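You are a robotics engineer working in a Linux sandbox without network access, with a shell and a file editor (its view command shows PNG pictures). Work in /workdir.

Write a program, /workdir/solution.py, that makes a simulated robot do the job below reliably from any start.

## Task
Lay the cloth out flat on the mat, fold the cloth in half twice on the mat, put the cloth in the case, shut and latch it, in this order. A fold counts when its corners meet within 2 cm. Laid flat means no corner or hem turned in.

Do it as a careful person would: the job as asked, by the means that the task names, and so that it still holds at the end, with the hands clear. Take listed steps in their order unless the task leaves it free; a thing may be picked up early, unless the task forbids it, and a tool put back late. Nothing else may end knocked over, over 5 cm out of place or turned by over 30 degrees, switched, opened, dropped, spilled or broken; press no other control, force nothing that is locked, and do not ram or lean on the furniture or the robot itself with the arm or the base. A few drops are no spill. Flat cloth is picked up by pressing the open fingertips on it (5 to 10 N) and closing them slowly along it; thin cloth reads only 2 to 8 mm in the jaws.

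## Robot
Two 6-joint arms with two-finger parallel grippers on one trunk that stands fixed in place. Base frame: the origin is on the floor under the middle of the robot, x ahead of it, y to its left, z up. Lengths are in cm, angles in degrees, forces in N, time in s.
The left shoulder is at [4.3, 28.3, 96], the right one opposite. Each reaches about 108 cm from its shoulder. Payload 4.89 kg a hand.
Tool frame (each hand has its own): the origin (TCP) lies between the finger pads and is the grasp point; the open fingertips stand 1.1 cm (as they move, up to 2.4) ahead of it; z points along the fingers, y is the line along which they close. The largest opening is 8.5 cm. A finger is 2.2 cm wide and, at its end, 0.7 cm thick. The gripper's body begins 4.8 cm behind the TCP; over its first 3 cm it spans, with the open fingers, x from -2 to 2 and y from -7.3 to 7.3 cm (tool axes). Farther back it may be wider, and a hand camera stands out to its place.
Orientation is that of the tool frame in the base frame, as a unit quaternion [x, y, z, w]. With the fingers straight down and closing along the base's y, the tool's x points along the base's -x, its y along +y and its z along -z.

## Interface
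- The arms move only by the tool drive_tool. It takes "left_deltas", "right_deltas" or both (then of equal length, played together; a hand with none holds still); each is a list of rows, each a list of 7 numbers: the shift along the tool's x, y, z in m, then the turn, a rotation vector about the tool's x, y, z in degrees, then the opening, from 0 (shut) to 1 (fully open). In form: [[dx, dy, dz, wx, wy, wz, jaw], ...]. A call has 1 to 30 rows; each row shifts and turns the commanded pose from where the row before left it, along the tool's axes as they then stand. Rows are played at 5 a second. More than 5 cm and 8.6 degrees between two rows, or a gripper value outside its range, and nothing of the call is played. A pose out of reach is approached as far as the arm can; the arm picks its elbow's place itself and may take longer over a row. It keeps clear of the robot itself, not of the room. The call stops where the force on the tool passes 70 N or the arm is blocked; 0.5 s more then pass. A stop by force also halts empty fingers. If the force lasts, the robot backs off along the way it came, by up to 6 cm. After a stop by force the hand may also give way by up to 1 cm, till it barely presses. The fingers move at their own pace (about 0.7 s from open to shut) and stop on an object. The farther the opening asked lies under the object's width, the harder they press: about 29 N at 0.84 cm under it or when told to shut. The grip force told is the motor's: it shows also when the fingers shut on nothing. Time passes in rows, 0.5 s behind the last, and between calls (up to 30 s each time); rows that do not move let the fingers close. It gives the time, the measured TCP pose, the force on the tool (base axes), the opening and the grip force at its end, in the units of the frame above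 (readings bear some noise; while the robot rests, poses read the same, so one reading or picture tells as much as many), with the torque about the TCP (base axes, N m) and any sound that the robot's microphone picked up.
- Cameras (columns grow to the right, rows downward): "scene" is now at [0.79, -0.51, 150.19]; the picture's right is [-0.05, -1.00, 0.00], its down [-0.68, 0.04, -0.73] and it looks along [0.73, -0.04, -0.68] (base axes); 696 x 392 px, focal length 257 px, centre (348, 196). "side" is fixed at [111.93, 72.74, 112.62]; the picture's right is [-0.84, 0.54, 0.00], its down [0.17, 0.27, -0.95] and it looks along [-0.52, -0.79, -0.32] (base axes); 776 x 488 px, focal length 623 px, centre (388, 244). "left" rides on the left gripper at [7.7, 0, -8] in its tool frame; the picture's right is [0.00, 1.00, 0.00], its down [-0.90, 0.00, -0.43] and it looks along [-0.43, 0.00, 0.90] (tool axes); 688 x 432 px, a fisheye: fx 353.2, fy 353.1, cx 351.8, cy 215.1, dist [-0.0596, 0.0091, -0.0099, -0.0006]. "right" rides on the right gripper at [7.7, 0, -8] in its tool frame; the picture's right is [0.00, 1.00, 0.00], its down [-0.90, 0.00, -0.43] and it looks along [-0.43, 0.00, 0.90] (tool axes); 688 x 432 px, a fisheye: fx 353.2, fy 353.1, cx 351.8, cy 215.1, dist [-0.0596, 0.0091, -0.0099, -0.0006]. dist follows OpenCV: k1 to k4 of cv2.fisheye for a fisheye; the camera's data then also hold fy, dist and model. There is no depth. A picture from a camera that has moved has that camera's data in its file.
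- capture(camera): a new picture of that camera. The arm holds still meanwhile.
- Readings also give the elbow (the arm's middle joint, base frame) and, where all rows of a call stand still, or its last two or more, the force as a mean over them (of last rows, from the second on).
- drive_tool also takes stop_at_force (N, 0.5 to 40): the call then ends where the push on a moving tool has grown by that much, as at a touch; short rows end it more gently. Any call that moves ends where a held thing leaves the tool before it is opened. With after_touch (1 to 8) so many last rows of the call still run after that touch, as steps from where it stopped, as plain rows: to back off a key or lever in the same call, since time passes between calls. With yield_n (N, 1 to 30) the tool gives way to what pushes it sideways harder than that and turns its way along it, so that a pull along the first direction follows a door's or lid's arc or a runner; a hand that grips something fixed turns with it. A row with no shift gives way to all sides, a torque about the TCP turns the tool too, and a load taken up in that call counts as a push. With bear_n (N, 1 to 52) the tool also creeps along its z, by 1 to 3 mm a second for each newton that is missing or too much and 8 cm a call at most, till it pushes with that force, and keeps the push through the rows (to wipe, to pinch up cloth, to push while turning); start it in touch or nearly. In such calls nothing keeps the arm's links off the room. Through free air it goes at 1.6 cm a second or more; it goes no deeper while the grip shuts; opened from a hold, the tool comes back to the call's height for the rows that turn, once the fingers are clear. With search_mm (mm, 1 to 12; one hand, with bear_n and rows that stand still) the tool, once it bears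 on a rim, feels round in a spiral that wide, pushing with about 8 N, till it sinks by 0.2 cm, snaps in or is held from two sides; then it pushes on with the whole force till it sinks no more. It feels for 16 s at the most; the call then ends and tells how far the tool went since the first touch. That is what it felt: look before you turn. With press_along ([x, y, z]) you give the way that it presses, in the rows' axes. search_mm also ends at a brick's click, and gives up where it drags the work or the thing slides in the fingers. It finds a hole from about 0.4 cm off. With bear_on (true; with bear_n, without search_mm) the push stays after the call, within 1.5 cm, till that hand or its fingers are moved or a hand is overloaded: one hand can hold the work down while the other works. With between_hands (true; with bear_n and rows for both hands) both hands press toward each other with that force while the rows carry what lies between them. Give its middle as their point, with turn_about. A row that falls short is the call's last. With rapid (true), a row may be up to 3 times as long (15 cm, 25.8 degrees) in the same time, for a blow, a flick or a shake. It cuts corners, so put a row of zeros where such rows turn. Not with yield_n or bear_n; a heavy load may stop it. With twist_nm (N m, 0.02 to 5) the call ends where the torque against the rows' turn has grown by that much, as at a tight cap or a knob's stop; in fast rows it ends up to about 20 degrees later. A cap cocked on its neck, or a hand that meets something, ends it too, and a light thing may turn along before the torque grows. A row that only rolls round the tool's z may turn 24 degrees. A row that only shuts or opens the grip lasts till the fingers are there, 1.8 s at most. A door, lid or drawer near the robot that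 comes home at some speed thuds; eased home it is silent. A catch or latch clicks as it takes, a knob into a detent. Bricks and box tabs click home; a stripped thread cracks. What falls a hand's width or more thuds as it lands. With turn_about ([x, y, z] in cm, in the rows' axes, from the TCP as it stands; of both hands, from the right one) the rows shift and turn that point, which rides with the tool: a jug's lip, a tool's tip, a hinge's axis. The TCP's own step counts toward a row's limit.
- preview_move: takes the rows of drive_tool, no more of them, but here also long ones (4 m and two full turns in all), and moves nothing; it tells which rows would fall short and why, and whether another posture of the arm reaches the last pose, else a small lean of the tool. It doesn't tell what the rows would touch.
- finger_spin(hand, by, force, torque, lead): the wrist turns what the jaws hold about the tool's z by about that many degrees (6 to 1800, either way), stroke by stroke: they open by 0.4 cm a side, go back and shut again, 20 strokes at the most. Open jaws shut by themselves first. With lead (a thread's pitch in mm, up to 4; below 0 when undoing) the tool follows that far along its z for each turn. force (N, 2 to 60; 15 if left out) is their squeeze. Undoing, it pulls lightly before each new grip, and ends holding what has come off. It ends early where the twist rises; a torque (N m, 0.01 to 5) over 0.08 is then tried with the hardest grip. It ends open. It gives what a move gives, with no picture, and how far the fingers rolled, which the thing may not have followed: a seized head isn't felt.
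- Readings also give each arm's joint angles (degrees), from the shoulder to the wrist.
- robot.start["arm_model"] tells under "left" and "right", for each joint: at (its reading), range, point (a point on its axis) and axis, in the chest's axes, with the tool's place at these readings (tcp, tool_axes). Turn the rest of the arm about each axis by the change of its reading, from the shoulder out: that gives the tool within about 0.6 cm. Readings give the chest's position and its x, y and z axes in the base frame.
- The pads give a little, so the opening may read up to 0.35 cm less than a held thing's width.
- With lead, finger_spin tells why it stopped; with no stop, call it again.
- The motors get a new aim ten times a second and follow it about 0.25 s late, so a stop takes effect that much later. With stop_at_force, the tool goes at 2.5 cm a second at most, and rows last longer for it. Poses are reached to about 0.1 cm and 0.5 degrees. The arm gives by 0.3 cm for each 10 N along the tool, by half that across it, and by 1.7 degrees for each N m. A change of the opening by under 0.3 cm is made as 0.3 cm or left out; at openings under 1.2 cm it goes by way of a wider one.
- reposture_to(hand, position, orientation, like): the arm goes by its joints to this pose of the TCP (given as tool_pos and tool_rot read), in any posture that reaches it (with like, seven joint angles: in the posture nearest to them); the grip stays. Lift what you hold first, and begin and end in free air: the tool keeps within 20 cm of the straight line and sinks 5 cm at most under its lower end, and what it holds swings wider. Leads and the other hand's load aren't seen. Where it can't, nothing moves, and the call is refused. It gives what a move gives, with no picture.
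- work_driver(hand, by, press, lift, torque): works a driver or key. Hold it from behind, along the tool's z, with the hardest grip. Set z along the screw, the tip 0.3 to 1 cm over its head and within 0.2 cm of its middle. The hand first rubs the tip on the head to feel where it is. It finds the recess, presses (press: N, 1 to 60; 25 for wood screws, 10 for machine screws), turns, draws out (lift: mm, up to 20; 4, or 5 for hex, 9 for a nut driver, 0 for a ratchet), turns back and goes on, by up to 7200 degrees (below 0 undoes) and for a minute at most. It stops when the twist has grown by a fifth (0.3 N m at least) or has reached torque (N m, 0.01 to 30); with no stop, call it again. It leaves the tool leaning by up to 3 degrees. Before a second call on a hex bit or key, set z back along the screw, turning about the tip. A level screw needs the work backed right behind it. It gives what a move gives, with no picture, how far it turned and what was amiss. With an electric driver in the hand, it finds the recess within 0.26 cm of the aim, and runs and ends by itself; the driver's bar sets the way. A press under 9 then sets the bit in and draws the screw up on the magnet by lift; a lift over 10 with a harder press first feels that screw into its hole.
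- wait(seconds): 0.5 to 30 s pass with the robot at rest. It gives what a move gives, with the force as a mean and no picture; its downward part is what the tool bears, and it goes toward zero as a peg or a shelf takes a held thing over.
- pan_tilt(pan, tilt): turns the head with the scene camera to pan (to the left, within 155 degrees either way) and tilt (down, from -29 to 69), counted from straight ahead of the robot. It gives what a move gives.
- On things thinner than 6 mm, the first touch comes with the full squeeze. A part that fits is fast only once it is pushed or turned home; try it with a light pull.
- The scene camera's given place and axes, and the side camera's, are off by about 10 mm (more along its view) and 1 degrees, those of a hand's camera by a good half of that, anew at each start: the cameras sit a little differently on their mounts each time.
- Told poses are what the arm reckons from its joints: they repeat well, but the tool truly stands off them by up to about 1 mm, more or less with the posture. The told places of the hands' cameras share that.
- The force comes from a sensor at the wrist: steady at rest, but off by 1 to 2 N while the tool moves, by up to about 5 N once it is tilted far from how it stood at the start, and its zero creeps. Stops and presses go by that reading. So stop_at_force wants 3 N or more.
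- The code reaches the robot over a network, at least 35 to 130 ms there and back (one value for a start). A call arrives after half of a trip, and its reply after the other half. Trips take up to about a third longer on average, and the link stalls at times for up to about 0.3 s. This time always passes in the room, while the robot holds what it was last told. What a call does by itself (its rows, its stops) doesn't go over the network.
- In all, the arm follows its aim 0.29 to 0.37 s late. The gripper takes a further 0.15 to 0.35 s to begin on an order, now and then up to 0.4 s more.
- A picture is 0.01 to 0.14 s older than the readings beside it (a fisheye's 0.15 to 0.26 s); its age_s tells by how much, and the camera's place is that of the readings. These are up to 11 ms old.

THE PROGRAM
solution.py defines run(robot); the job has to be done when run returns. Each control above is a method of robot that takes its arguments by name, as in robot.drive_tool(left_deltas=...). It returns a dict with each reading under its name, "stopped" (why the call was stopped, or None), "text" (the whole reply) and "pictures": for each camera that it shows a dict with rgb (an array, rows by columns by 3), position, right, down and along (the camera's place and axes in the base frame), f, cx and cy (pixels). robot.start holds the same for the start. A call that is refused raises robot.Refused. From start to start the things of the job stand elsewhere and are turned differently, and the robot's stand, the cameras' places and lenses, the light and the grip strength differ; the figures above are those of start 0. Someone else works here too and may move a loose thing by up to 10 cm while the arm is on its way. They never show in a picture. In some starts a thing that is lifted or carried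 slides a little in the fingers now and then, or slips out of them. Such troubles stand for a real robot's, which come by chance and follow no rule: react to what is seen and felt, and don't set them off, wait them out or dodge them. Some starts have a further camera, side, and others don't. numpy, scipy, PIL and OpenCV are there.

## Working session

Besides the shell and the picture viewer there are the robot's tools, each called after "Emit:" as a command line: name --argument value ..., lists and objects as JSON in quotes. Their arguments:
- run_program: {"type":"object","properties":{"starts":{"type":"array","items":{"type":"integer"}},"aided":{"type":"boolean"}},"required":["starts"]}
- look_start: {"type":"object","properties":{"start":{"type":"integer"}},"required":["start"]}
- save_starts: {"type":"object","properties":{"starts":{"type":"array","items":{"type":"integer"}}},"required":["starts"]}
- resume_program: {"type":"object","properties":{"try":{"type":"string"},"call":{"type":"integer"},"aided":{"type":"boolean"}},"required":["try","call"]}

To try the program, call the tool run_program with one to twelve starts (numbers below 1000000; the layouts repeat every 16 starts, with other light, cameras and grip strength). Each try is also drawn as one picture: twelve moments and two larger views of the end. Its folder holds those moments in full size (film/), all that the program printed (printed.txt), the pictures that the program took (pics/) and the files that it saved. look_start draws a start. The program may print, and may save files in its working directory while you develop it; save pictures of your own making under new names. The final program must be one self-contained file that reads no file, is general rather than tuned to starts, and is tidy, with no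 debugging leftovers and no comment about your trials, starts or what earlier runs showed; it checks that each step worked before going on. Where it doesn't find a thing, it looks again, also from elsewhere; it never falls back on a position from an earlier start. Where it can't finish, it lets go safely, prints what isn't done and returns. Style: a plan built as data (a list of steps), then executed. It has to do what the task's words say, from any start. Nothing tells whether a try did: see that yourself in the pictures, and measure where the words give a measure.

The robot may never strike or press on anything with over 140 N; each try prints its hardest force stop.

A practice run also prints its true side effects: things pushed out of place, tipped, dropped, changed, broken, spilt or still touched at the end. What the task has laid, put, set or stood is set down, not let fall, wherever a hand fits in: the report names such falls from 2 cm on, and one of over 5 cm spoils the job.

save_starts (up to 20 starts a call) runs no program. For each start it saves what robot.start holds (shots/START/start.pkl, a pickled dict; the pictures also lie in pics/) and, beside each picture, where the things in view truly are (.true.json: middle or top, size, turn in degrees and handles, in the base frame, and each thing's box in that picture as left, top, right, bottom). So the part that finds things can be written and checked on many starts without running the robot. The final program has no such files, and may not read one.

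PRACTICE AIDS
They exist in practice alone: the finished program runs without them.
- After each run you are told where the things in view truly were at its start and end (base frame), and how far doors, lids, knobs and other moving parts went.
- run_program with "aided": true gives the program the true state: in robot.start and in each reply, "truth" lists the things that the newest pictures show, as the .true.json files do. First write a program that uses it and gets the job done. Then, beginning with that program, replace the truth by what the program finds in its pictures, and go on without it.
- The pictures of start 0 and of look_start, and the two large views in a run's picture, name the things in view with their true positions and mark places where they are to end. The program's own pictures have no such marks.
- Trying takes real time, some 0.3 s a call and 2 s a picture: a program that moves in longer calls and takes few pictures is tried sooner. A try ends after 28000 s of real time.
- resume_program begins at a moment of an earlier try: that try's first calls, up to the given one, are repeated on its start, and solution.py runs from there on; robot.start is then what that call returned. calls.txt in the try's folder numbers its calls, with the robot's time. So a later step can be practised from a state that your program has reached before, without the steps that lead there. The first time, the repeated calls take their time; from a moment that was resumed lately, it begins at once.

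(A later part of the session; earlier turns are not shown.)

```bash
cd /workdir/dev; cat p8_fold.py; cat e52.py
```

```text
# ---------------------------------------------------------------- folding and stowing

CREASE_INSET = 2.0             # from the cloth's side to the finger that pinches its middle line
PINCH_HELD = 1.85              # how much of each half a pinch takes into the jaws
END_INSET = 1.9                # from the strip's side to the finger that takes its end
STOW_HELD = 2.5                # how much of the folded cloth a scoop takes into the jaws


def fold_over(job, held, width):
    """Hang the cloth by the edge that is held, trail half of it onto the mat, and lay that edge on the free one."""
    mat, span, hem = job.mat, hand_span(job), near_line(job)
    far = hem + job.side - 1.5
    hang_abreast(job, (hem + 3, 0, job.side + 1, 0), span)
    carry(job, abreast(job, [(hem - 4, 0, job.side + 0.5, -15)], span), 10)
    DBG.photo(job); DBG.cloth("hanging"); DBG.log("hand z", job.hands.pose("left")[2])  #DBG
    carry(job, abreast(job, [(hem - 3, 0, job.side - 1.5, -20), (hem + 9, 0, job.side - 6, -20), (far - 5, 0, 8, 0),
                             (far, 0, 5, 0)], span), 10)
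    carry(job, abreast(job, [(hem + 19, 0, 8.5, 0), (hem + 13, 0, 9.5, 8)], span), 9)

    views = job.eyes.look(*HANDS)
    lower = Shape(job, views, Grid(mat.place(hem, 0), (14, 44), 0.1))
    ends = lower.quad()[[0, 3]]
    DBG.cloth("half laid"); DBG.log("ends", ends.ravel(), [job.hands.pose(h)[:3] for h in HANDS]); DBG.top("hemboth", lower.grid, mat.z + 0.2, views, ends)  #DBG
    if abs(distance(*ends) - width) > 2.2:
        raise Rumpled("the free edge does not lie straight")
    along, middle = unit(ends[0] - ends[1]), ends.mean(axis=0)
    inward = -across(along)
    dragged = job.side - 1.2 - (far - mat.local(ends)[:, 0])     #DBG
    carry(job, {hand: [hem_pose(job, hand, middle + SIDE[hand] * span / 2 * along + (held[hand] + back) * inward,
                                height, lean, span, inward)
                       for back, height, lean in ((5, 6.5, 38), (1.1, 3.5, 48), (-0.1, 1.5, 50))] for hand in HANDS}, 7)
    DBG.cloth("over"); DBG.log("hands", [job.hands.pose(h)[:3] for h in HANDS])  #DBG
    slip_off(job, -inward, *HANDS)
    DBG.photo(job); DBG.cloth("laid"); DBG.log("held", np.round(list(held.values()), 2), dragged)  #DBG
    job.shape = look_at_cloth(job, middle + job.side / 4 * inward)


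def halves(job, view_shape, point, ahead, length):
    """How far the cloth reaches from a point toward the near and the far hem, each about so far away."""
    return np.array([way @ (view_shape.edge_near(point + length * way, -way) - point) for way in (-ahead, ahead)])


def pinch_middle(job, shape):
    """Pinch the flat cloth at both ends of its middle line, so that both halves are equally long."""
    corners = shape.corners()
    ends = {"left": corners[:2].mean(axis=0), "right": corners[2:].mean(axis=0)}
    along = unit(ends["left"] - ends["right"])
    ahead = -across(along)

    def grips_at(points):
        return {hand: Grip(job, hand, point, ahead, PINCH_WIDTH, facing=-90) for hand, point in points.items()}

    points = {hand: end - SIDE[hand] * CREASE_INSET * along for hand, end in ends.items()}
    for hand, close in look_closely(job, grips_at(points), 36).items():
        outward = SIDE[hand] * along
        point = close.edge_near(ends[hand], -outward) - CREASE_INSET * outward
        near, far = halves(job, close, point, ahead, job.side / 2)
        DBG.log("  halves", hand, round(near, 2), round(far, 2), point - points[hand]); DBG.top("middle", close.grid, job.mat.z, close.views, [point])  #DBG
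        points[hand] = point + (far - near) / 2 * ahead
    grips = grips_at(points)
    held = close_grips(job, grips)
    DBG.cloth("pinched")  #DBG
    for hand, view in zip(HANDS, job.eyes.look(*HANDS)):
        point = job.hands.pose(hand)[:2]
        close = Shape(job, [view], Grid(point, 36, 0.1))
        DBG.top("pinched", close.grid, job.mat.z, close.views, [point])  #DBG
        try: DBG.log("  halves after", hand, point, [halves(job, close, point + k * along, ahead, job.side / 2 - 2.3) for k in (0, 1.5)])  #DBG
        except Trouble as t: DBG.log(t)  #DBG
    if not held:
        put_back(job, grips)
        raise Trouble("the fingers did not get hold of the cloth")


def by_crease(job, *stations):
    """Routes for both hands on the crease, through stations (x, y, height, turn) over the mat."""
    span = hand_span(job)
    routes = {hand: [] for hand in HANDS}
    for x, y, height, turn in stations:
        line = heading(job.mat.yaw + 90 + turn)
        steps = {hand: pose(job.mat.place(x, y) + SIDE[hand] * span / 2 * line, job.mat.z + height, job.mat.yaw - 90 + turn)
                 for hand in HANDS}
        leans = [job.hands.arm[hand].within_reach(step, line) - step for hand, step in steps.items()]
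        for hand in HANDS:
            routes[hand].append(steps[hand] + sum(leans))    # leaning alike keeps the wrists apart
    return routes


def fold_first(job):
    """Lift the cloth by its middle line, so that it hangs in half, and trail it onto the mat."""
    shape = current_shape(job)
    if not lies_flat(job, shape):
        raise Rumpled("the cloth no longer lies flat")
    pinch_middle(job, shape)
    (x, y), hem, drop = job.mat.local(shape.middle), near_line(job), job.side / 2 - PINCH_HELD
    line = middle_line(job) / 3
    carry(job, by_crease(job, (x, y, drop + 2, 0)), 8)
    DBG.cloth("lifted"); DBG.photo(job)  #DBG
    carry(job, by_crease(job, (hem - 5, line, drop + 1.5, 0)), 10)
    DBG.cloth("before comb"); DBG.photo(job)  #DBG
    carry(job, by_crease(job, (hem - 4.5, line, drop - 0.1, 0), (hem + 2, line, drop - 1.3, 0), (hem + 8, line, drop - 5, 0),
                         (hem + 13, line, 3, 0), (hem + 16, line, 0.8, 0)), 7)
    job.hands.wait(1.5)
    DBG.cloth("fold 1"); DBG.photo(job)  #DBG


def turn_strip(job):
    """Lift the strip by its crease, turn it end on, and draw that end over the table's edge."""
    hands, drop = job.hands, job.side / 2 - PINCH_HELD
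    x, y = job.mat.local((hands.pose("left") + hands.pose("right"))[:2] / 2)
    inner, outer = job.brink + 0.7 + job.side / 2, job.brink - OVERHANG + job.side / 2
    line = middle_line(job) + job.side / 4 - PINCH_HELD
    lifted, hanging = np.array([x - 2, y, drop + 2, 0]), np.array([inner, line - drop - 8, drop + 1.5, 90])
    carry(job, by_crease(job, (x, y, 5, 0), lifted), 8)
    DBG.cloth("lifted"); DBG.photo(job)  #DBG
    carry(job, by_crease(job, *np.linspace(lifted, hanging, 7)[1:]), 10)
    DBG.cloth("turned"); DBG.photo(job)  #DBG
    carry(job, by_crease(job, (inner, line - drop - 3, drop - 1.3, 90), (inner, line - 7, 3, 90), (inner, line - 4, 0.8, 90)), 7)
    DBG.cloth("down"); DBG.photo(job)  #DBG
    carry(job, by_crease(job, (outer, line, 0.8, 90)), 5)
    DBG.cloth("drawn")  #DBG
    hands.go(by_crease(job, (outer, line + 1.2, 1.0, 90)), 3, dict.fromkeys(HANDS, 3.0))
    hands.go(by_crease(job, (outer, line + 4, 1.6, 90), (outer, line + 4.5, 8, 90)), 6)
    DBG.cloth("released"); DBG.photo(job)  #DBG
    job.rise(*HANDS)


def fold_second(job):
    """Fold the strip's near end onto the far one."""
    turn_strip(job)
    places = {hand: middle_line(job) + SIDE[hand] * (job.side / 4 - END_INSET) for hand in HANDS}
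    job.rest("right")
    job.travel({hand: at_height(route[0], job.mat.z + 12) for hand, route in at_brink(job, places, (7, 2, 5)).items()})
    places, overhangs = view_overhang(job, places, END_INSET)
    grip_overhang(job, places)
    fold_over(job, {hand: overhang - UNHELD for hand, overhang in overhangs.items()}, job.side / 2)
    if not lies_folded(job, job.shape, 2):
        raise Rumpled("the second fold is not true")


def stow_cloth(job):
    """Scoop up the folded cloth by its last crease and trail it over a side wall into the case."""
    hands = job.hands
    shape = current_shape(job)
    if not lies_folded(job, shape, 2):
        raise Rumpled("the cloth no longer lies folded")
    ends = shape.corners()[1:3]
    inward = across(unit(ends[0] - ends[1]))
    crease = shape.edge_near(ends.mean(axis=0), inward)
    job.rest("left")
    find_case(job)
    case = job.case
    grip = take_edges(job, {"right": (crease, inward)}, 4)["right"]
    DBG.cloth("scooped"); DBG.photo(job, "right")  #DBG
    yaw = wrap(case.yaw - 180)
    tail = heading(bearing(inward) + yaw - grip.yaw)
    drop = job.side / 2 - STOW_HELD

    def inside(back, height, lean=0.0):
        return pose(case.centre + back * tail, case.z + 0.4 + height, yaw, lean * tail)

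    carry(job, {"right": [pose(grip.point + ahead * inward, job.mat.z + height, grip.yaw)
                          for ahead, height in ((1, 4), (4, drop - 1), (5, drop + 3))]}, 8)
    DBG.cloth("hanging"); DBG.photo(job)  #DBG
    entry = inside(CASE_HALF + 3, drop + 3, 10)
    carry(job, {"right": [at_height(hands.pose("right"), job.safe_z - 6), at_height(entry, job.safe_z - 6)]}, 15)
    check_case_in_place(job)
    end = STOW_HELD - job.side / 4 + 0.5
    carry(job, {"right": [entry, inside(5, 9.5, 20), inside(end + 2, 6, 22), inside(end, 2.0, 20)]}, 7)
    DBG.photo(job); DBG.cloth("set down")  #DBG
    hands.set_opening({"right": 2.0})
    hands.go({"right": [inside(end - 1.5, 6, 20), inside(end - 1.5, 11, 10)]}, 7)
    DBG.photo(job)  #DBG
    job.travel({"right": job.view_pose(case.centre, 30, yaw)}, {"right": FULL_OPENING})
    shape = Shape(job, job.eyes.look("right"), Grid(case.centre, 30, 0.15), case.z + 1.0)
    DBG.cloth("stowed"); DBG.top("stowed", shape.grid, case.z + 1, shape.views, [], [case.box_corners()[[0, 2, 6, 4]]]); DBG.log("in case", shape.area, side_lengths(shape.corners()), outside_hull(shape.contour, case.box_corners()[:, :2]).max())  #DBG
    if shape.area < 0.15 * job.side ** 2 or outside_hull(shape.contour, case.box_corners()[:, :2]).max() > 0.5:
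        raise Rumpled("the cloth does not lie in the case")
def run(robot):
    job=DBG.load(DBG.wrap(robot), '/workdir/runs/083_start53/state_6_222.pkl')
    hands=job.hands; z=job.mat.z
    global SCOOP_DEPTH
    job.rest('left')
    for depth,share in ((4.5,.42),(3.8,.42),(5.5,.42)):
        SCOOP_DEPTH=depth
        shape=look_at_cloth(job, job.mat.place(-6,0),['right'])
        c=shape.corners(); along=unit(c[2]-c[3]); inward=across(along)
        edge=shape.edge_near(c[3]+share*(c[2]-c[3]),inward)
        grip=take_edges(job,{'right':(edge,inward)},4)['right']
        DBG.cloth("scooped"); DBG.photo(job, "right")
        drop=job.side/2-depth
        P=lambda ahead,h,lean=0: pose(grip.point+ahead*inward,z+h,grip.yaw,lean*inward)
        carry(job,{'right':[P(1,4),P(4,drop-1),P(5,drop+3)]},8)
        DBG.cloth("hanging"); DBG.photo(job); DBG.log(hands.width('right'))
        carry(job,{'right':[P(12,drop+1.5),P(9,drop-1,10),P(3,4,20),P(0,1.2,20)]},8)
        DBG.cloth("down"); DBG.photo(job)
        hands.go({'right':P(-1.2,1.4,20)},3,{'right':2.5})
        hands.go({'right':[P(-4.5,1.8,20),P(-5,8,10)]},6)
        DBG.cloth("released"); DBG.photo(job)
```

```bash
cd /workdir/dev; cat p9_case.py
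```

```text
# ---------------------------------------------------------------- handling the case

def check_case_in_place(job):
    """Make sure with one picture that the case still stands where it was last seen."""
    view = job.eyes.look("right")[0]
    rays = case_outline(view)
    share = np.mean(np.abs(case_misfit(job.case, [(view, rays)])) < 0.8) if len(rays) > 20 else 0.0
    DBG.log("in place?", round(share, 2), len(rays))  #DBG
    if share < 0.5:
        DBG.save("moved", view.picture["rgb"][:, :, ::-1])  #DBG
        raise Trouble("the case has been moved")


def carrying_route(job, goal):
    """Poses of the right hand, on a side wall, that take the case from its place to a goal."""
    case, arm = job.case, job.hands.arm["right"]
    turn = wrap(goal.yaw - case.yaw)
    options = []
    for turn in (turn, turn - np.copysign(360, turn)):
        shares = np.linspace(0, 1, 3 + int(abs(turn) / 15))
        cases = [replace(case, centre=case.centre + share * (goal.centre - case.centre), yaw=case.yaw + share * turn)
                 for share in shares]
        for wall in (-1, 1):
            for front, flip in ((-1.0, 180), (1.0, 0)):
                route = [pose(stage.place(front, wall * (CASE_HALF - 0.15)), case.z + 3.0,
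                              wrap(case.yaw + flip) + share * turn) for stage, share in zip(cases, shares)]
                if arm.can_follow(route):
                    room = min(arm.clearance(shifted(step, z=up), stage.lid_surface())
                               for step, stage in zip(route, cases) for up in (0, 6, 12))
                    options.append((min(room, 3) - abs(turn) / 200, room, route))
    DBG.log("carry options", [round(o[1], 1) for o in options])  #DBG
    if not options or max(option[1] for option in options) < 0:
        return None
    return max(options, key=lambda option: option[0])[2]


def move_case(job, goal):
    """Carry the open case by a side wall, just clear of the table, and set it down at the goal."""
    hands = job.hands
    for _ in range(4):
        if distance(job.case.centre, goal.centre) < 2.5 and abs(wrap(job.case.yaw - goal.yaw)) < 12:
            return
        halfway = replace(goal, yaw=job.case.yaw + wrap(goal.yaw - job.case.yaw) / 2)
        stage, route = next(((stage, route) for stage in (goal, halfway) if (route := carrying_route(job, stage))),
                            (None, None))
        if route is None:
            raise Trouble("the hand cannot take the case")
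        job.travel({"right": shifted(route[0], z=9)}, {"right": 5.0})
        check_case_in_place(job)
        hands.go({"right": shifted(route[0], z=4)}, openings={"right": 3.0})
        if hands.touch({"right": route[0]}, 5.0):
            raise Trouble("the fingers met the case's rim")
        hands.set_opening({"right": 0})
        hands.go({"right": shifted(route[0], z=0.9)}, 4)
        if hands.holds("right"):
            hands.go({"right": [shifted(step, z=0.9) for step in route[1:]]}, 10)
            hands.touch({"right": route[-1]}, 8.0)
            job.case = replace(job.case, centre=stage.centre, yaw=stage.yaw)
        hands.set_opening({"right": 3.0})
        find_case(job)
    raise Trouble("the case did not get to its place")


def clear_mat(job):
    """Set the case aside, its lid turned away, so that the hands have room over the mat."""
    job.rest("left")
    find_case(job)
    job.home = job.home or job.case
    move_case(job, replace(job.case, centre=job.mat.place(-5, -45), yaw=job.mat.yaw + 90))


def return_case(job):
    """Put the case back where it stood."""
    job.rest("left")
    find_case(job, free_lid=True)
    move_case(job, job.home)


LID_GAP = 2.8                  # the jaws' opening round the lid


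def lid_route(case, corner, swing, flip):
    """Poses with the jaws loosely round a front corner of the lid, from open to nearly shut.

    The hand leans ever more toward the given side, so that the lid rests on the lower finger.
    """
    outward = heading(case.yaw + corner * swing)
    route = []
    for angle in np.linspace(case.lid - 3.5, 3, 12):
        lean = np.radians(np.clip(92 - angle, 0, 48))
        along = np.append(-np.sin(lean) * outward, -np.cos(lean))
        spot = case.on_lid(LID_LENGTH - 1.4, corner * (CASE_HALF - 1.4), 0, angle)
        normal = case.on_lid(0, 0, 1, angle) - case.on_lid(0, 0, 0, angle)
        closing = unit(normal - (normal @ along) * along)
        axes = np.column_stack([np.cross(flip * closing, along), flip * closing, along])
        route.append(pose_of(spot + closing * LID_GAP / 2 - TIP * along, axes))
    route = np.array(route)
    route[:, 3] = np.degrees(np.unwrap(np.radians(route[:, 3])))
    return [*route, shifted(route[-1], *(3.5 * outward))]


def shut_lid(job):
    """Tip the lid over and ease it down."""
    hands = job.hands
    find_case(job, free_lid=True)
    if job.case.lid > 70:
        routes = (lid_route(job.case, corner, swing, flip)
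                  for swing in (0, 45, 90, 120) for corner in (-1, 1) for flip in (-1, 1))
        route = next(filter(hands.arm["right"].can_follow, routes), None)
        if route is None:
            raise Trouble("the lid is out of reach")
        job.travel({"right": shifted(route[0], z=5)}, {"right": LID_GAP})
        check_case_in_place(job)
        if hands.touch({"right": route[0]}):
            raise Trouble("the fingers met the lid's edge")
        hands.go({"right": route[1:-2]}, 10)
        hands.go({"right": route[-2:]}, 3)
        DBG.log("lid sounds", hands.heard("thud"))  #DBG
        job.case = replace(job.case, lid=0.0)
        find_case(job, free_lid=True)
    if job.case.lid > 5:
        raise Trouble("the lid is not shut")
    job.case = replace(job.case, lid=0.0)


def latch_is_shut(job):
    """Whether, seen from above, the yellow latch lies flat against the case's front."""
    case = job.case
    point = case.place(LATCH_FRONT + 1)[:2]
    yaw = wrap(case.yaw - 90, 180)
    job.travel({"right": job.view_pose(point, 18, yaw)}, {"right": FULL_OPENING})
    view = job.eyes.look("right")[0]
    grid = Grid(point, 10, 0.1)
    yellow = grid.points[largest_patch(view.from_above(grid, case.z + LATCH_HEIGHT + 1) == YELLOW)]
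    if len(yellow) < 50:
        raise Trouble("the latch is not where it was")
    reach = np.percentile((yellow - case.centre) @ heading(case.yaw), 99)
    DBG.log("latch reach", round(reach, 2), DBG.truth.get("case latch", {}).get("now")); DBG.top("latch", grid, case.z + LATCH_HEIGHT + 1, [view])  #DBG
    return reach < LATCH_FRONT + LATCH_LENGTH / 2


def shut_latch(job):
    """Sweep the shut fingers up along the latch's tip until it clicks home."""
    hands, arm = job.hands, job.hands.arm["right"]
    if latch_is_shut(job):
        return
    case = job.case
    yaw = wrap(case.yaw, 180)
    start = arm.within_reach(pose(case.place(LATCH_FRONT + LATCH_LENGTH + 2.4), case.z + 0.9, yaw), heading(yaw))
    start[:2] += 2 * np.radians(start[4:])
    inward = -heading(case.yaw)
    job.travel({"right": shifted(start, *-inward, z=8)}, {"right": 0})
    check_case_in_place(job)
    hands.go({"right": [shifted(start, *-inward), start]}, 6)
    hands.trace({"right": [shifted(start, *(3.8 * inward), z=3.9)]}, 2)
    DBG.log("click", hands.heard("click"))  #DBG
    hands.go({"right": shifted(start, z=7)}, 8)
    find_case(job)
    if not latch_is_shut(job):
        raise Trouble("the latch did not take")


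# ---------------------------------------------------------------- the plan

def withdraw(job):
    job.rest(*HANDS)


PLAN = [
    ("find the mat", survey_mat),
    ("find the table's edge", survey_brink),
    ("make room on the mat", clear_mat),
    ("lay the cloth out flat", spread_cloth),
    ("fold the cloth once", fold_first),
    ("fold the cloth again", fold_second),
    ("put the cloth in the case", stow_cloth),
    ("put the case back", return_case),
    ("shut the lid", shut_lid),
    ("latch the lid", shut_latch),
    ("bring the hands clear", withdraw),
]
MOST_SETBACKS = 12


def release_safely(job):
    """Bring the free hands clear, lay whatever is still held on the mat, and let go."""
    hands = job.hands
    held = [hand for hand in HANDS if hands.holds(hand)]
    for hand in sorted(set(HANDS) - set(held), key=lambda hand: -hands.pose(hand)[2]):
        job.rest(hand)
    if not held:
        return
    now = {hand: hands.pose(hand) for hand in held}
    if min(step[2] for step in now.values()) > job.mat.z + 8:
        shift = job.mat.place(-4, middle_line(job)) - np.mean([step[:2] for step in now.values()], axis=0)
        hands.trace({hand: [job.raised(step), *(
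            hands.arm[hand].within_reach(pose(step[:2] + shift + (ahead, 0), job.mat.z + height, step[3]))
            for ahead, height in ((-2, 33), (8, 6)))] for hand, step in now.items()})
    hands.touch({hand: at_height(hands.pose(hand), job.mat.z + 2.0) for hand in held}, 6.0)
    hands.set_opening(dict.fromkeys(held, 3.0))
    job.rise(*held)


def execute(job, index=0):
    """Work through the plan; after a setback, go on from the step that mends it."""
    actions = [action for _, action in PLAN]
    while index < len(PLAN):
        name, action = PLAN[index]
        DBG.state(job, str(index)); DBG.log("STEP", name)  #DBG
        if DBG.stop(index): return  #DBG
        try:
            action(job)
            index += 1
        except (Trouble, job.robot.Refused) as trouble:
            print(f"Setback in '{name}': {trouble}.")
            DBG.log("TROUBLE", trouble)  #DBG
            job.setbacks += 1
            if isinstance(trouble, Rumpled):
                index = actions.index(spread_cloth)
            try:
                release_safely(job)
            except (Trouble, job.robot.Refused) as further:
                print(f"While letting go: {further}.")
            if job.setbacks > MOST_SETBACKS:
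                print("Not done: " + "; ".join(name for name, _ in PLAN[index:]) + ".")
                return
            if DBG.give_up(job.setbacks): return  #DBG
    print("The cloth is folded and in the case, which is shut and latched.")


def run(robot):
    robot = DBG.wrap(robot)  #DBG
    execute(Job(robot))
```

```bash
cd /workdir/dev; cat p4_survey.py p5_shape.py
```

```text
# ---------------------------------------------------------------- the job

class Job:
    """The robot and what it knows of the table."""

    def __init__(self, robot):
        self.robot = robot
        self.hands = Hands(robot)
        self.eyes = Eyes(robot, self.hands)
        self.mat = None
        self.brink = None      # the table's near edge, as an x in the mat's axes
        self.case = None
        self.home = None       # where the case belongs
        self.side = 27.0       # the cloth's side, measured anew once it lies flat
        self.shape = None      # the cloth as last seen, as long as it has not been touched
        self.setbacks = 0

    @property
    def safe_z(self):
        """A height at which the fingertips pass over the open lid."""
        return (self.mat.z if self.mat else TABLE_GUESS) + 29

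    def raised(self, hand_pose):
        """The upright pose at the safe height over a lower one."""
        return hand_pose if hand_pose[2] >= self.safe_z else pose(hand_pose, self.safe_z, hand_pose[3])

    def rise(self, *hands):
        z = self.safe_z
        low = {hand: self.raised(self.hands.pose(hand)) for hand in hands if self.hands.pose(hand)[2] < z - 0.5}
        if low:
            self.hands.go(low)

    def travel(self, goals, openings=None):
        """Bring hands to their goals by way of the safe height."""
        routes = {hand: [self.raised(self.hands.pose(hand)), self.raised(goal), goal] for hand, goal in goals.items()}
        self.hands.go(routes, openings=openings)

    def rest_pose(self, hand):
        return pose((50, 47 * SIDE[hand]), self.safe_z + 6)

    def rest(self, *hands):
        away = [hand for hand in hands if distance(self.hands.pose(hand), self.rest_pose(hand)) > 2]
        if away:
            self.travel({hand: self.rest_pose(hand) for hand in away})

    def view_pose(self, point, height, yaw=0.0, lean=0.0):
        """A pose from which a point on the table shows in the part of the picture free of fingers."""
        back = (height + 10) * np.tan(np.radians(13 + lean)) - 7.7
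        return pose(point - back * heading(yaw), self.mat.z + height, yaw, lean * heading(yaw))


def head_views(job):
    """Pictures of the head camera, each in another direction."""
    for pan, tilt in ((0, 42), (-20, 45), (20, 45), (0, 55)):
        job.robot.pan_tilt(pan=pan, tilt=tilt)
        yield job.eyes.look("scene")[0]


def survey_mat(job):
    """Find the mat, feel its height and calibrate the hand cameras on it."""
    hands = job.hands
    job.rest(*HANDS)
    hands.set_opening(dict.fromkeys(HANDS, 0))
    hands.wait(1)
    hands.empty = {hand: hands.width(hand) for hand in HANDS}
    hands.set_opening(dict.fromkeys(HANDS, FULL_OPENING))
    job.mat = next(filter(None, map(spot_mat, head_views(job))), None)
    if job.mat is None:
        raise Trouble("the mat is nowhere to be seen")
    views = []
    for hand in HANDS:
        for height, yaw, lean in ((40, 0, 0), (33, -75, 12), (30, 45, -5), (29, -25, 25)):
            job.travel({hand: job.view_pose(job.mat.centre, height, yaw * SIDE[hand], lean)})
            views += job.eyes.look(hand)
        job.rest(hand)

    grid = Grid(job.mat.centre, 24, 0.5)
    bare = views[0].from_above(grid, job.mat.z) == MAT
    room = np.minimum(cv2.distanceTransform(bare.astype(np.uint8), cv2.DIST_L2, 3) * grid.cell, 6)
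    room -= 0.1 * np.linalg.norm(grid.points - job.mat.place(-10, 8), axis=2)
    spot = grid.place(np.unravel_index(np.argmax(room), room.shape))
    job.travel({"left": pose(spot, job.mat.z + 3)}, {"left": 1.5})
    if not hands.touch({"left": shifted(hands.pose("left"), z=-7)}):
        raise Trouble("the mat was not felt")
    job.mat.z = hands.pose("left")[2]
    job.travel({"left": job.rest_pose("left")}, {"left": FULL_OPENING})
    job.mat, errors = calibrate(views, job.mat)
    job.eyes.error.update(errors)


def survey_brink(job):
    """Find the table's near edge, over which a hem can be taken by its faces."""
    near = job.mat.place(-job.mat.size[0] / 2, 0)
    job.travel({hand: job.view_pose(near + (0, 13 * SIDE[hand]), 30) for hand in HANDS},
               dict.fromkeys(HANDS, FULL_OPENING))
    job.brink = find_brink(job.eyes.look(*HANDS), job.mat)


def find_case(job, free_lid=False):
    """Look at the case from two sides with the right hand's camera; search anew if it has gone."""
    def look_near(point):
        views = []
        for sideways, yaw in ((9, -25), (-7, 20)):
            job.travel({"right": job.view_pose(point + (0, sideways), 44, yaw, 4)}, {"right": FULL_OPENING})
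            views += job.eyes.look("right")
        return views

    def places():
        if job.case:
            yield job.case.centre
        job.rest(*HANDS)
        for view in head_views(job):
            yield spot_case(view, job.mat.z)

    for point in places():
        if point is None:
            continue
        views = look_near(point)
        case, share = fit_case(views, [job.case], free_lid) if job.case else (None, 0)
        if share < 0.7:
            lids = (LID_OPEN, 50, 0) if free_lid else (LID_OPEN,)
            guesses = [Case(point, yaw, job.mat.z - 0.1, lid) for yaw in range(0, 360, 45) for lid in lids]
            case, share = fit_case(views, guesses, free_lid)
        DBG.log("case", case, round(share, 2), "TRUE", DBG.truth.get("case"), DBG.truth.get("case lid", {}).get("now"))  #DBG
        if share > 0.6:
            job.case = case
            return views
    raise Trouble("the case is nowhere to be seen")


# ---------------------------------------------------------------- the cloth as it is seen

BLUNT = 0.9                    # a corner that falls so far short of its sides' crossing is turned in


class Shape:
    """The cloth's silhouette at one level, as all given views agree on it."""

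    def __init__(self, job, views, grid, z=None):
        self.grid, self.views = grid, views
        z = z or job.mat.z + 0.2
        kinds = np.array([view.from_above(grid, z) for view in views])
        for view, layer in zip(views, kinds):
            latch = job.case.place(LATCH_FRONT + 1.2, 0, LATCH_HEIGHT + 0.6)
            near = np.linalg.norm(grid.points - view.shadow(latch[None] - view.position, z), axis=2) < 3.8
            layer[near & (layer == YELLOW)] = UNSEEN
        kinds[(kinds == TABLE) & (job.mat.overhang(grid.points) < -1)] = OTHER_THING
        bare = ((kinds == TABLE) | (kinds == MAT)).any(axis=0)
        yellow = (kinds == YELLOW).any(axis=0) & ~bare
        streak = int(np.ceil(0.4 / grid.cell))
        self.mask = largest_patch(~thick(~yellow, streak) & ~bare)
        self.hidden = thick(~bare & ~self.mask, streak)
        self.contour = grid.place(outline(self.mask))
        self.points = grid.points[self.mask]
        self.area = len(self.points) * grid.cell ** 2

    @property
    def middle(self):
        return self.points.mean(axis=0)

    def inward(self, point, radius=4.0):
        """From a point of the outline into the cloth."""
        return unit(self.points[np.linalg.norm(self.points - point, axis=1) < radius].mean(axis=0) - point)

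    def angles(self, radius):
        """The angle that the cloth fills round each point of the outline."""
        cells = int(round(radius / self.grid.cell))
        disc = cv2.getStructuringElement(cv2.MORPH_ELLIPSE, (2 * cells + 1,) * 2).astype(np.float32)
        filled = cv2.filter2D((self.hidden | self.mask).astype(np.float32), -1, disc / disc.sum())
        return 360 * filled[tuple(outline(self.mask).T)]

    def tips(self):
        """The outline's jutting points, the sharpest first."""
        if not self.area:
            return []
        score = self.angles(1.5) + self.angles(4.5)
        tips = []
        for index in np.argsort(score):
            if score[index] < 300 and all(distance(self.contour[index], tip) > 4 for tip in tips):
                tips.append(self.contour[index])
        return tips

    def tip_near(self, point, within):
        """The jutting point that is nearest to a given one, or None."""
        tips = [tip for tip in self.tips() if distance(tip, point) < within]
        return min(tips, key=lambda tip: distance(tip, point), default=None)

    def edge_near(self, point, inward):
        """Where a finger that passes the point on its way inward meets the cloth."""
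        offsets = self.points - point
        depths = offsets[np.abs(offsets @ across(inward)) < 1.1] @ inward
        depths = depths[np.abs(depths) < 4]
        if not len(depths) or depths.min() < -3.8:
            raise Trouble("the cloth is no longer where it was")
        return point + depths.min() * inward

    def corner_near(self, point, *ways):
        """A corner near the point, from where the outline begins along two ways that lead into the cloth."""
        offsets = self.contour[np.linalg.norm(self.contour - point, axis=1) < 5] - point
        if not len(offsets):
            raise Trouble("the cloth is no longer where it was")
        return point + sum(np.percentile(offsets @ way, 10) * way for way in ways)

    def squareness(self, corner):
        """How many degrees the outline round a corner is off a right angle."""
        index = np.argmin(np.linalg.norm(self.contour - corner, axis=1))
        return max(abs(self.angles(radius)[index] - 92) for radius in (2.0, 4.5))

    def box(self):
        """The corners of the smallest rectangle round the cloth: near left, far left, far right, near right."""
        centre, size, yaw = cv2.minAreaRect(self.contour.astype(np.float32))
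        ahead = heading(wrap(yaw, 90))
        axes = np.array([ahead, across(ahead)])
        half = np.abs((self.contour - centre) @ axes.T).max(axis=0)
        return centre + np.array([(-1, 1), (1, 1), (1, -1), (-1, -1)]) * half @ axes

    def quad(self):
        """The points of the outline that reach farthest into the corners of its box."""
        box = self.box()
        diagonals = [unit(box[i] - box[i - 1]) + unit(box[i] - box[i - 3]) for i in range(4)]
        return np.array([self.contour[np.argmax(self.contour @ way)] for way in diagonals])

    def corners(self):
        """Where straight lines along the four sides cross, in the order of the box."""
        box = self.box()
        lines = []
        for start, end in zip(box, np.roll(box, -1, axis=0)):
            along, length = unit(end - start), distance(start, end)
            way, out = (self.contour - start) @ along, (self.contour - start) @ across(along)
            own = (np.abs(way / length - 0.5) < 0.38) & (out > -4)
            slope, offset = np.polyfit(way[own], out[own], 1) if own.sum() > 5 else (0, 0)
            normal = across(along) - slope * along
            lines.append([*normal, normal @ start + offset])
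        pairs = np.stack([lines, np.roll(lines, 1, axis=0)], axis=1)
        return np.linalg.solve(pairs[..., :2], pairs[..., 2:])[..., 0]

    def gaps(self, points):
        """How far each of the points is from the outline."""
        return np.array([np.linalg.norm(self.contour - point, axis=1).min() for point in points])


def side_lengths(corners):
    """The lengths of the left, far, right and near sides."""
    return np.linalg.norm(corners - np.roll(corners, -1, axis=0), axis=1)


def look_at_cloth(job, point, hands=HANDS):
    """The cloth's shape, seen from two sides by the hands that are free."""
    views = []
    spots = {hand: [point + (-2, 13 * SIDE[hand])] for hand in hands}
    if len(hands) == 1:
        spots[hands[0]].append(point + (-4, 1 * SIDE[hands[0]]))
    for turn in range(3 - len(hands)):
        job.travel({hand: job.hands.arm[hand].drawn_in(job.view_pose(spots[hand][turn], 36)) for hand in hands},
                   dict.fromkeys(hands, FULL_OPENING))
        views += job.eyes.look(*hands)
    shape = Shape(job, views, Grid(point, (60, 76), 0.15))
    if shape.area < 50:
        raise Trouble("the cloth is not where it was")
    DBG.cloth("look"); DBG.log("area", round(shape.area))  #DBG
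    DBG.top("look", Grid(shape.middle, 40, 0.12), job.mat.z, views, shape.tips(), [])  #DBG
    return shape


def current_shape(job):
    """The cloth's shape as last seen or, if that is out of date, found anew from the head camera on."""
    shape, job.shape = job.shape, None
    if shape:
        return shape
    job.rest(*HANDS)
    for view in head_views(job):
        rough = Shape(job, [view], Grid(job.mat.place(8, 0), (76, 130), 0.5))
        if rough.area > 40:
            return look_at_cloth(job, rough.middle, HANDS if abs(rough.middle[1]) < 25 else
                                 ["left" if rough.middle[1] > 0 else "right"])
    raise Trouble("the cloth is nowhere to be seen")


def lies_flat(job, shape):
    """Whether the silhouette is a whole square on the mat, with no corner or hem turned in."""
    corners = shape.corners()
    sides = side_lengths(corners)
    diagonals = np.linalg.norm(corners[:2] - corners[2:], axis=1)
    DBG.log("flat?", sides, diagonals, "gaps", shape.gaps(corners), "hem", np.abs(outside_hull(shape.contour, corners)).max().round(2), "over", job.mat.overhang(shape.contour).max().round(1))  #DBG
    return (sides.min() > 0.8 * job.side and np.ptp(sides) < 1.2 and np.ptp(diagonals) < 2.0
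            and shape.gaps(corners).max() < BLUNT and np.abs(outside_hull(shape.contour, corners)).max() < 0.9
            and job.mat.overhang(shape.contour).max() < 0)


def lies_folded(job, shape, folds):
    """Whether the silhouette is that of the square folded so often with its corners together."""
    corners = shape.corners()
    wanted = job.side / np.array([2, folds, 2, folds])
    excess = side_lengths(corners) - wanted
    DBG.log("folded?", folds, excess, "gaps", shape.gaps(corners), "out", outside_hull(shape.contour, corners).max().round(2))  #DBG
    return (-1.5 < excess.min() and excess.max() < 2.0 and shape.gaps(corners).max() < 1.5
            and outside_hull(shape.contour, corners).max() < 1.3 and job.mat.overhang(shape.contour).max() < 0.5)
```

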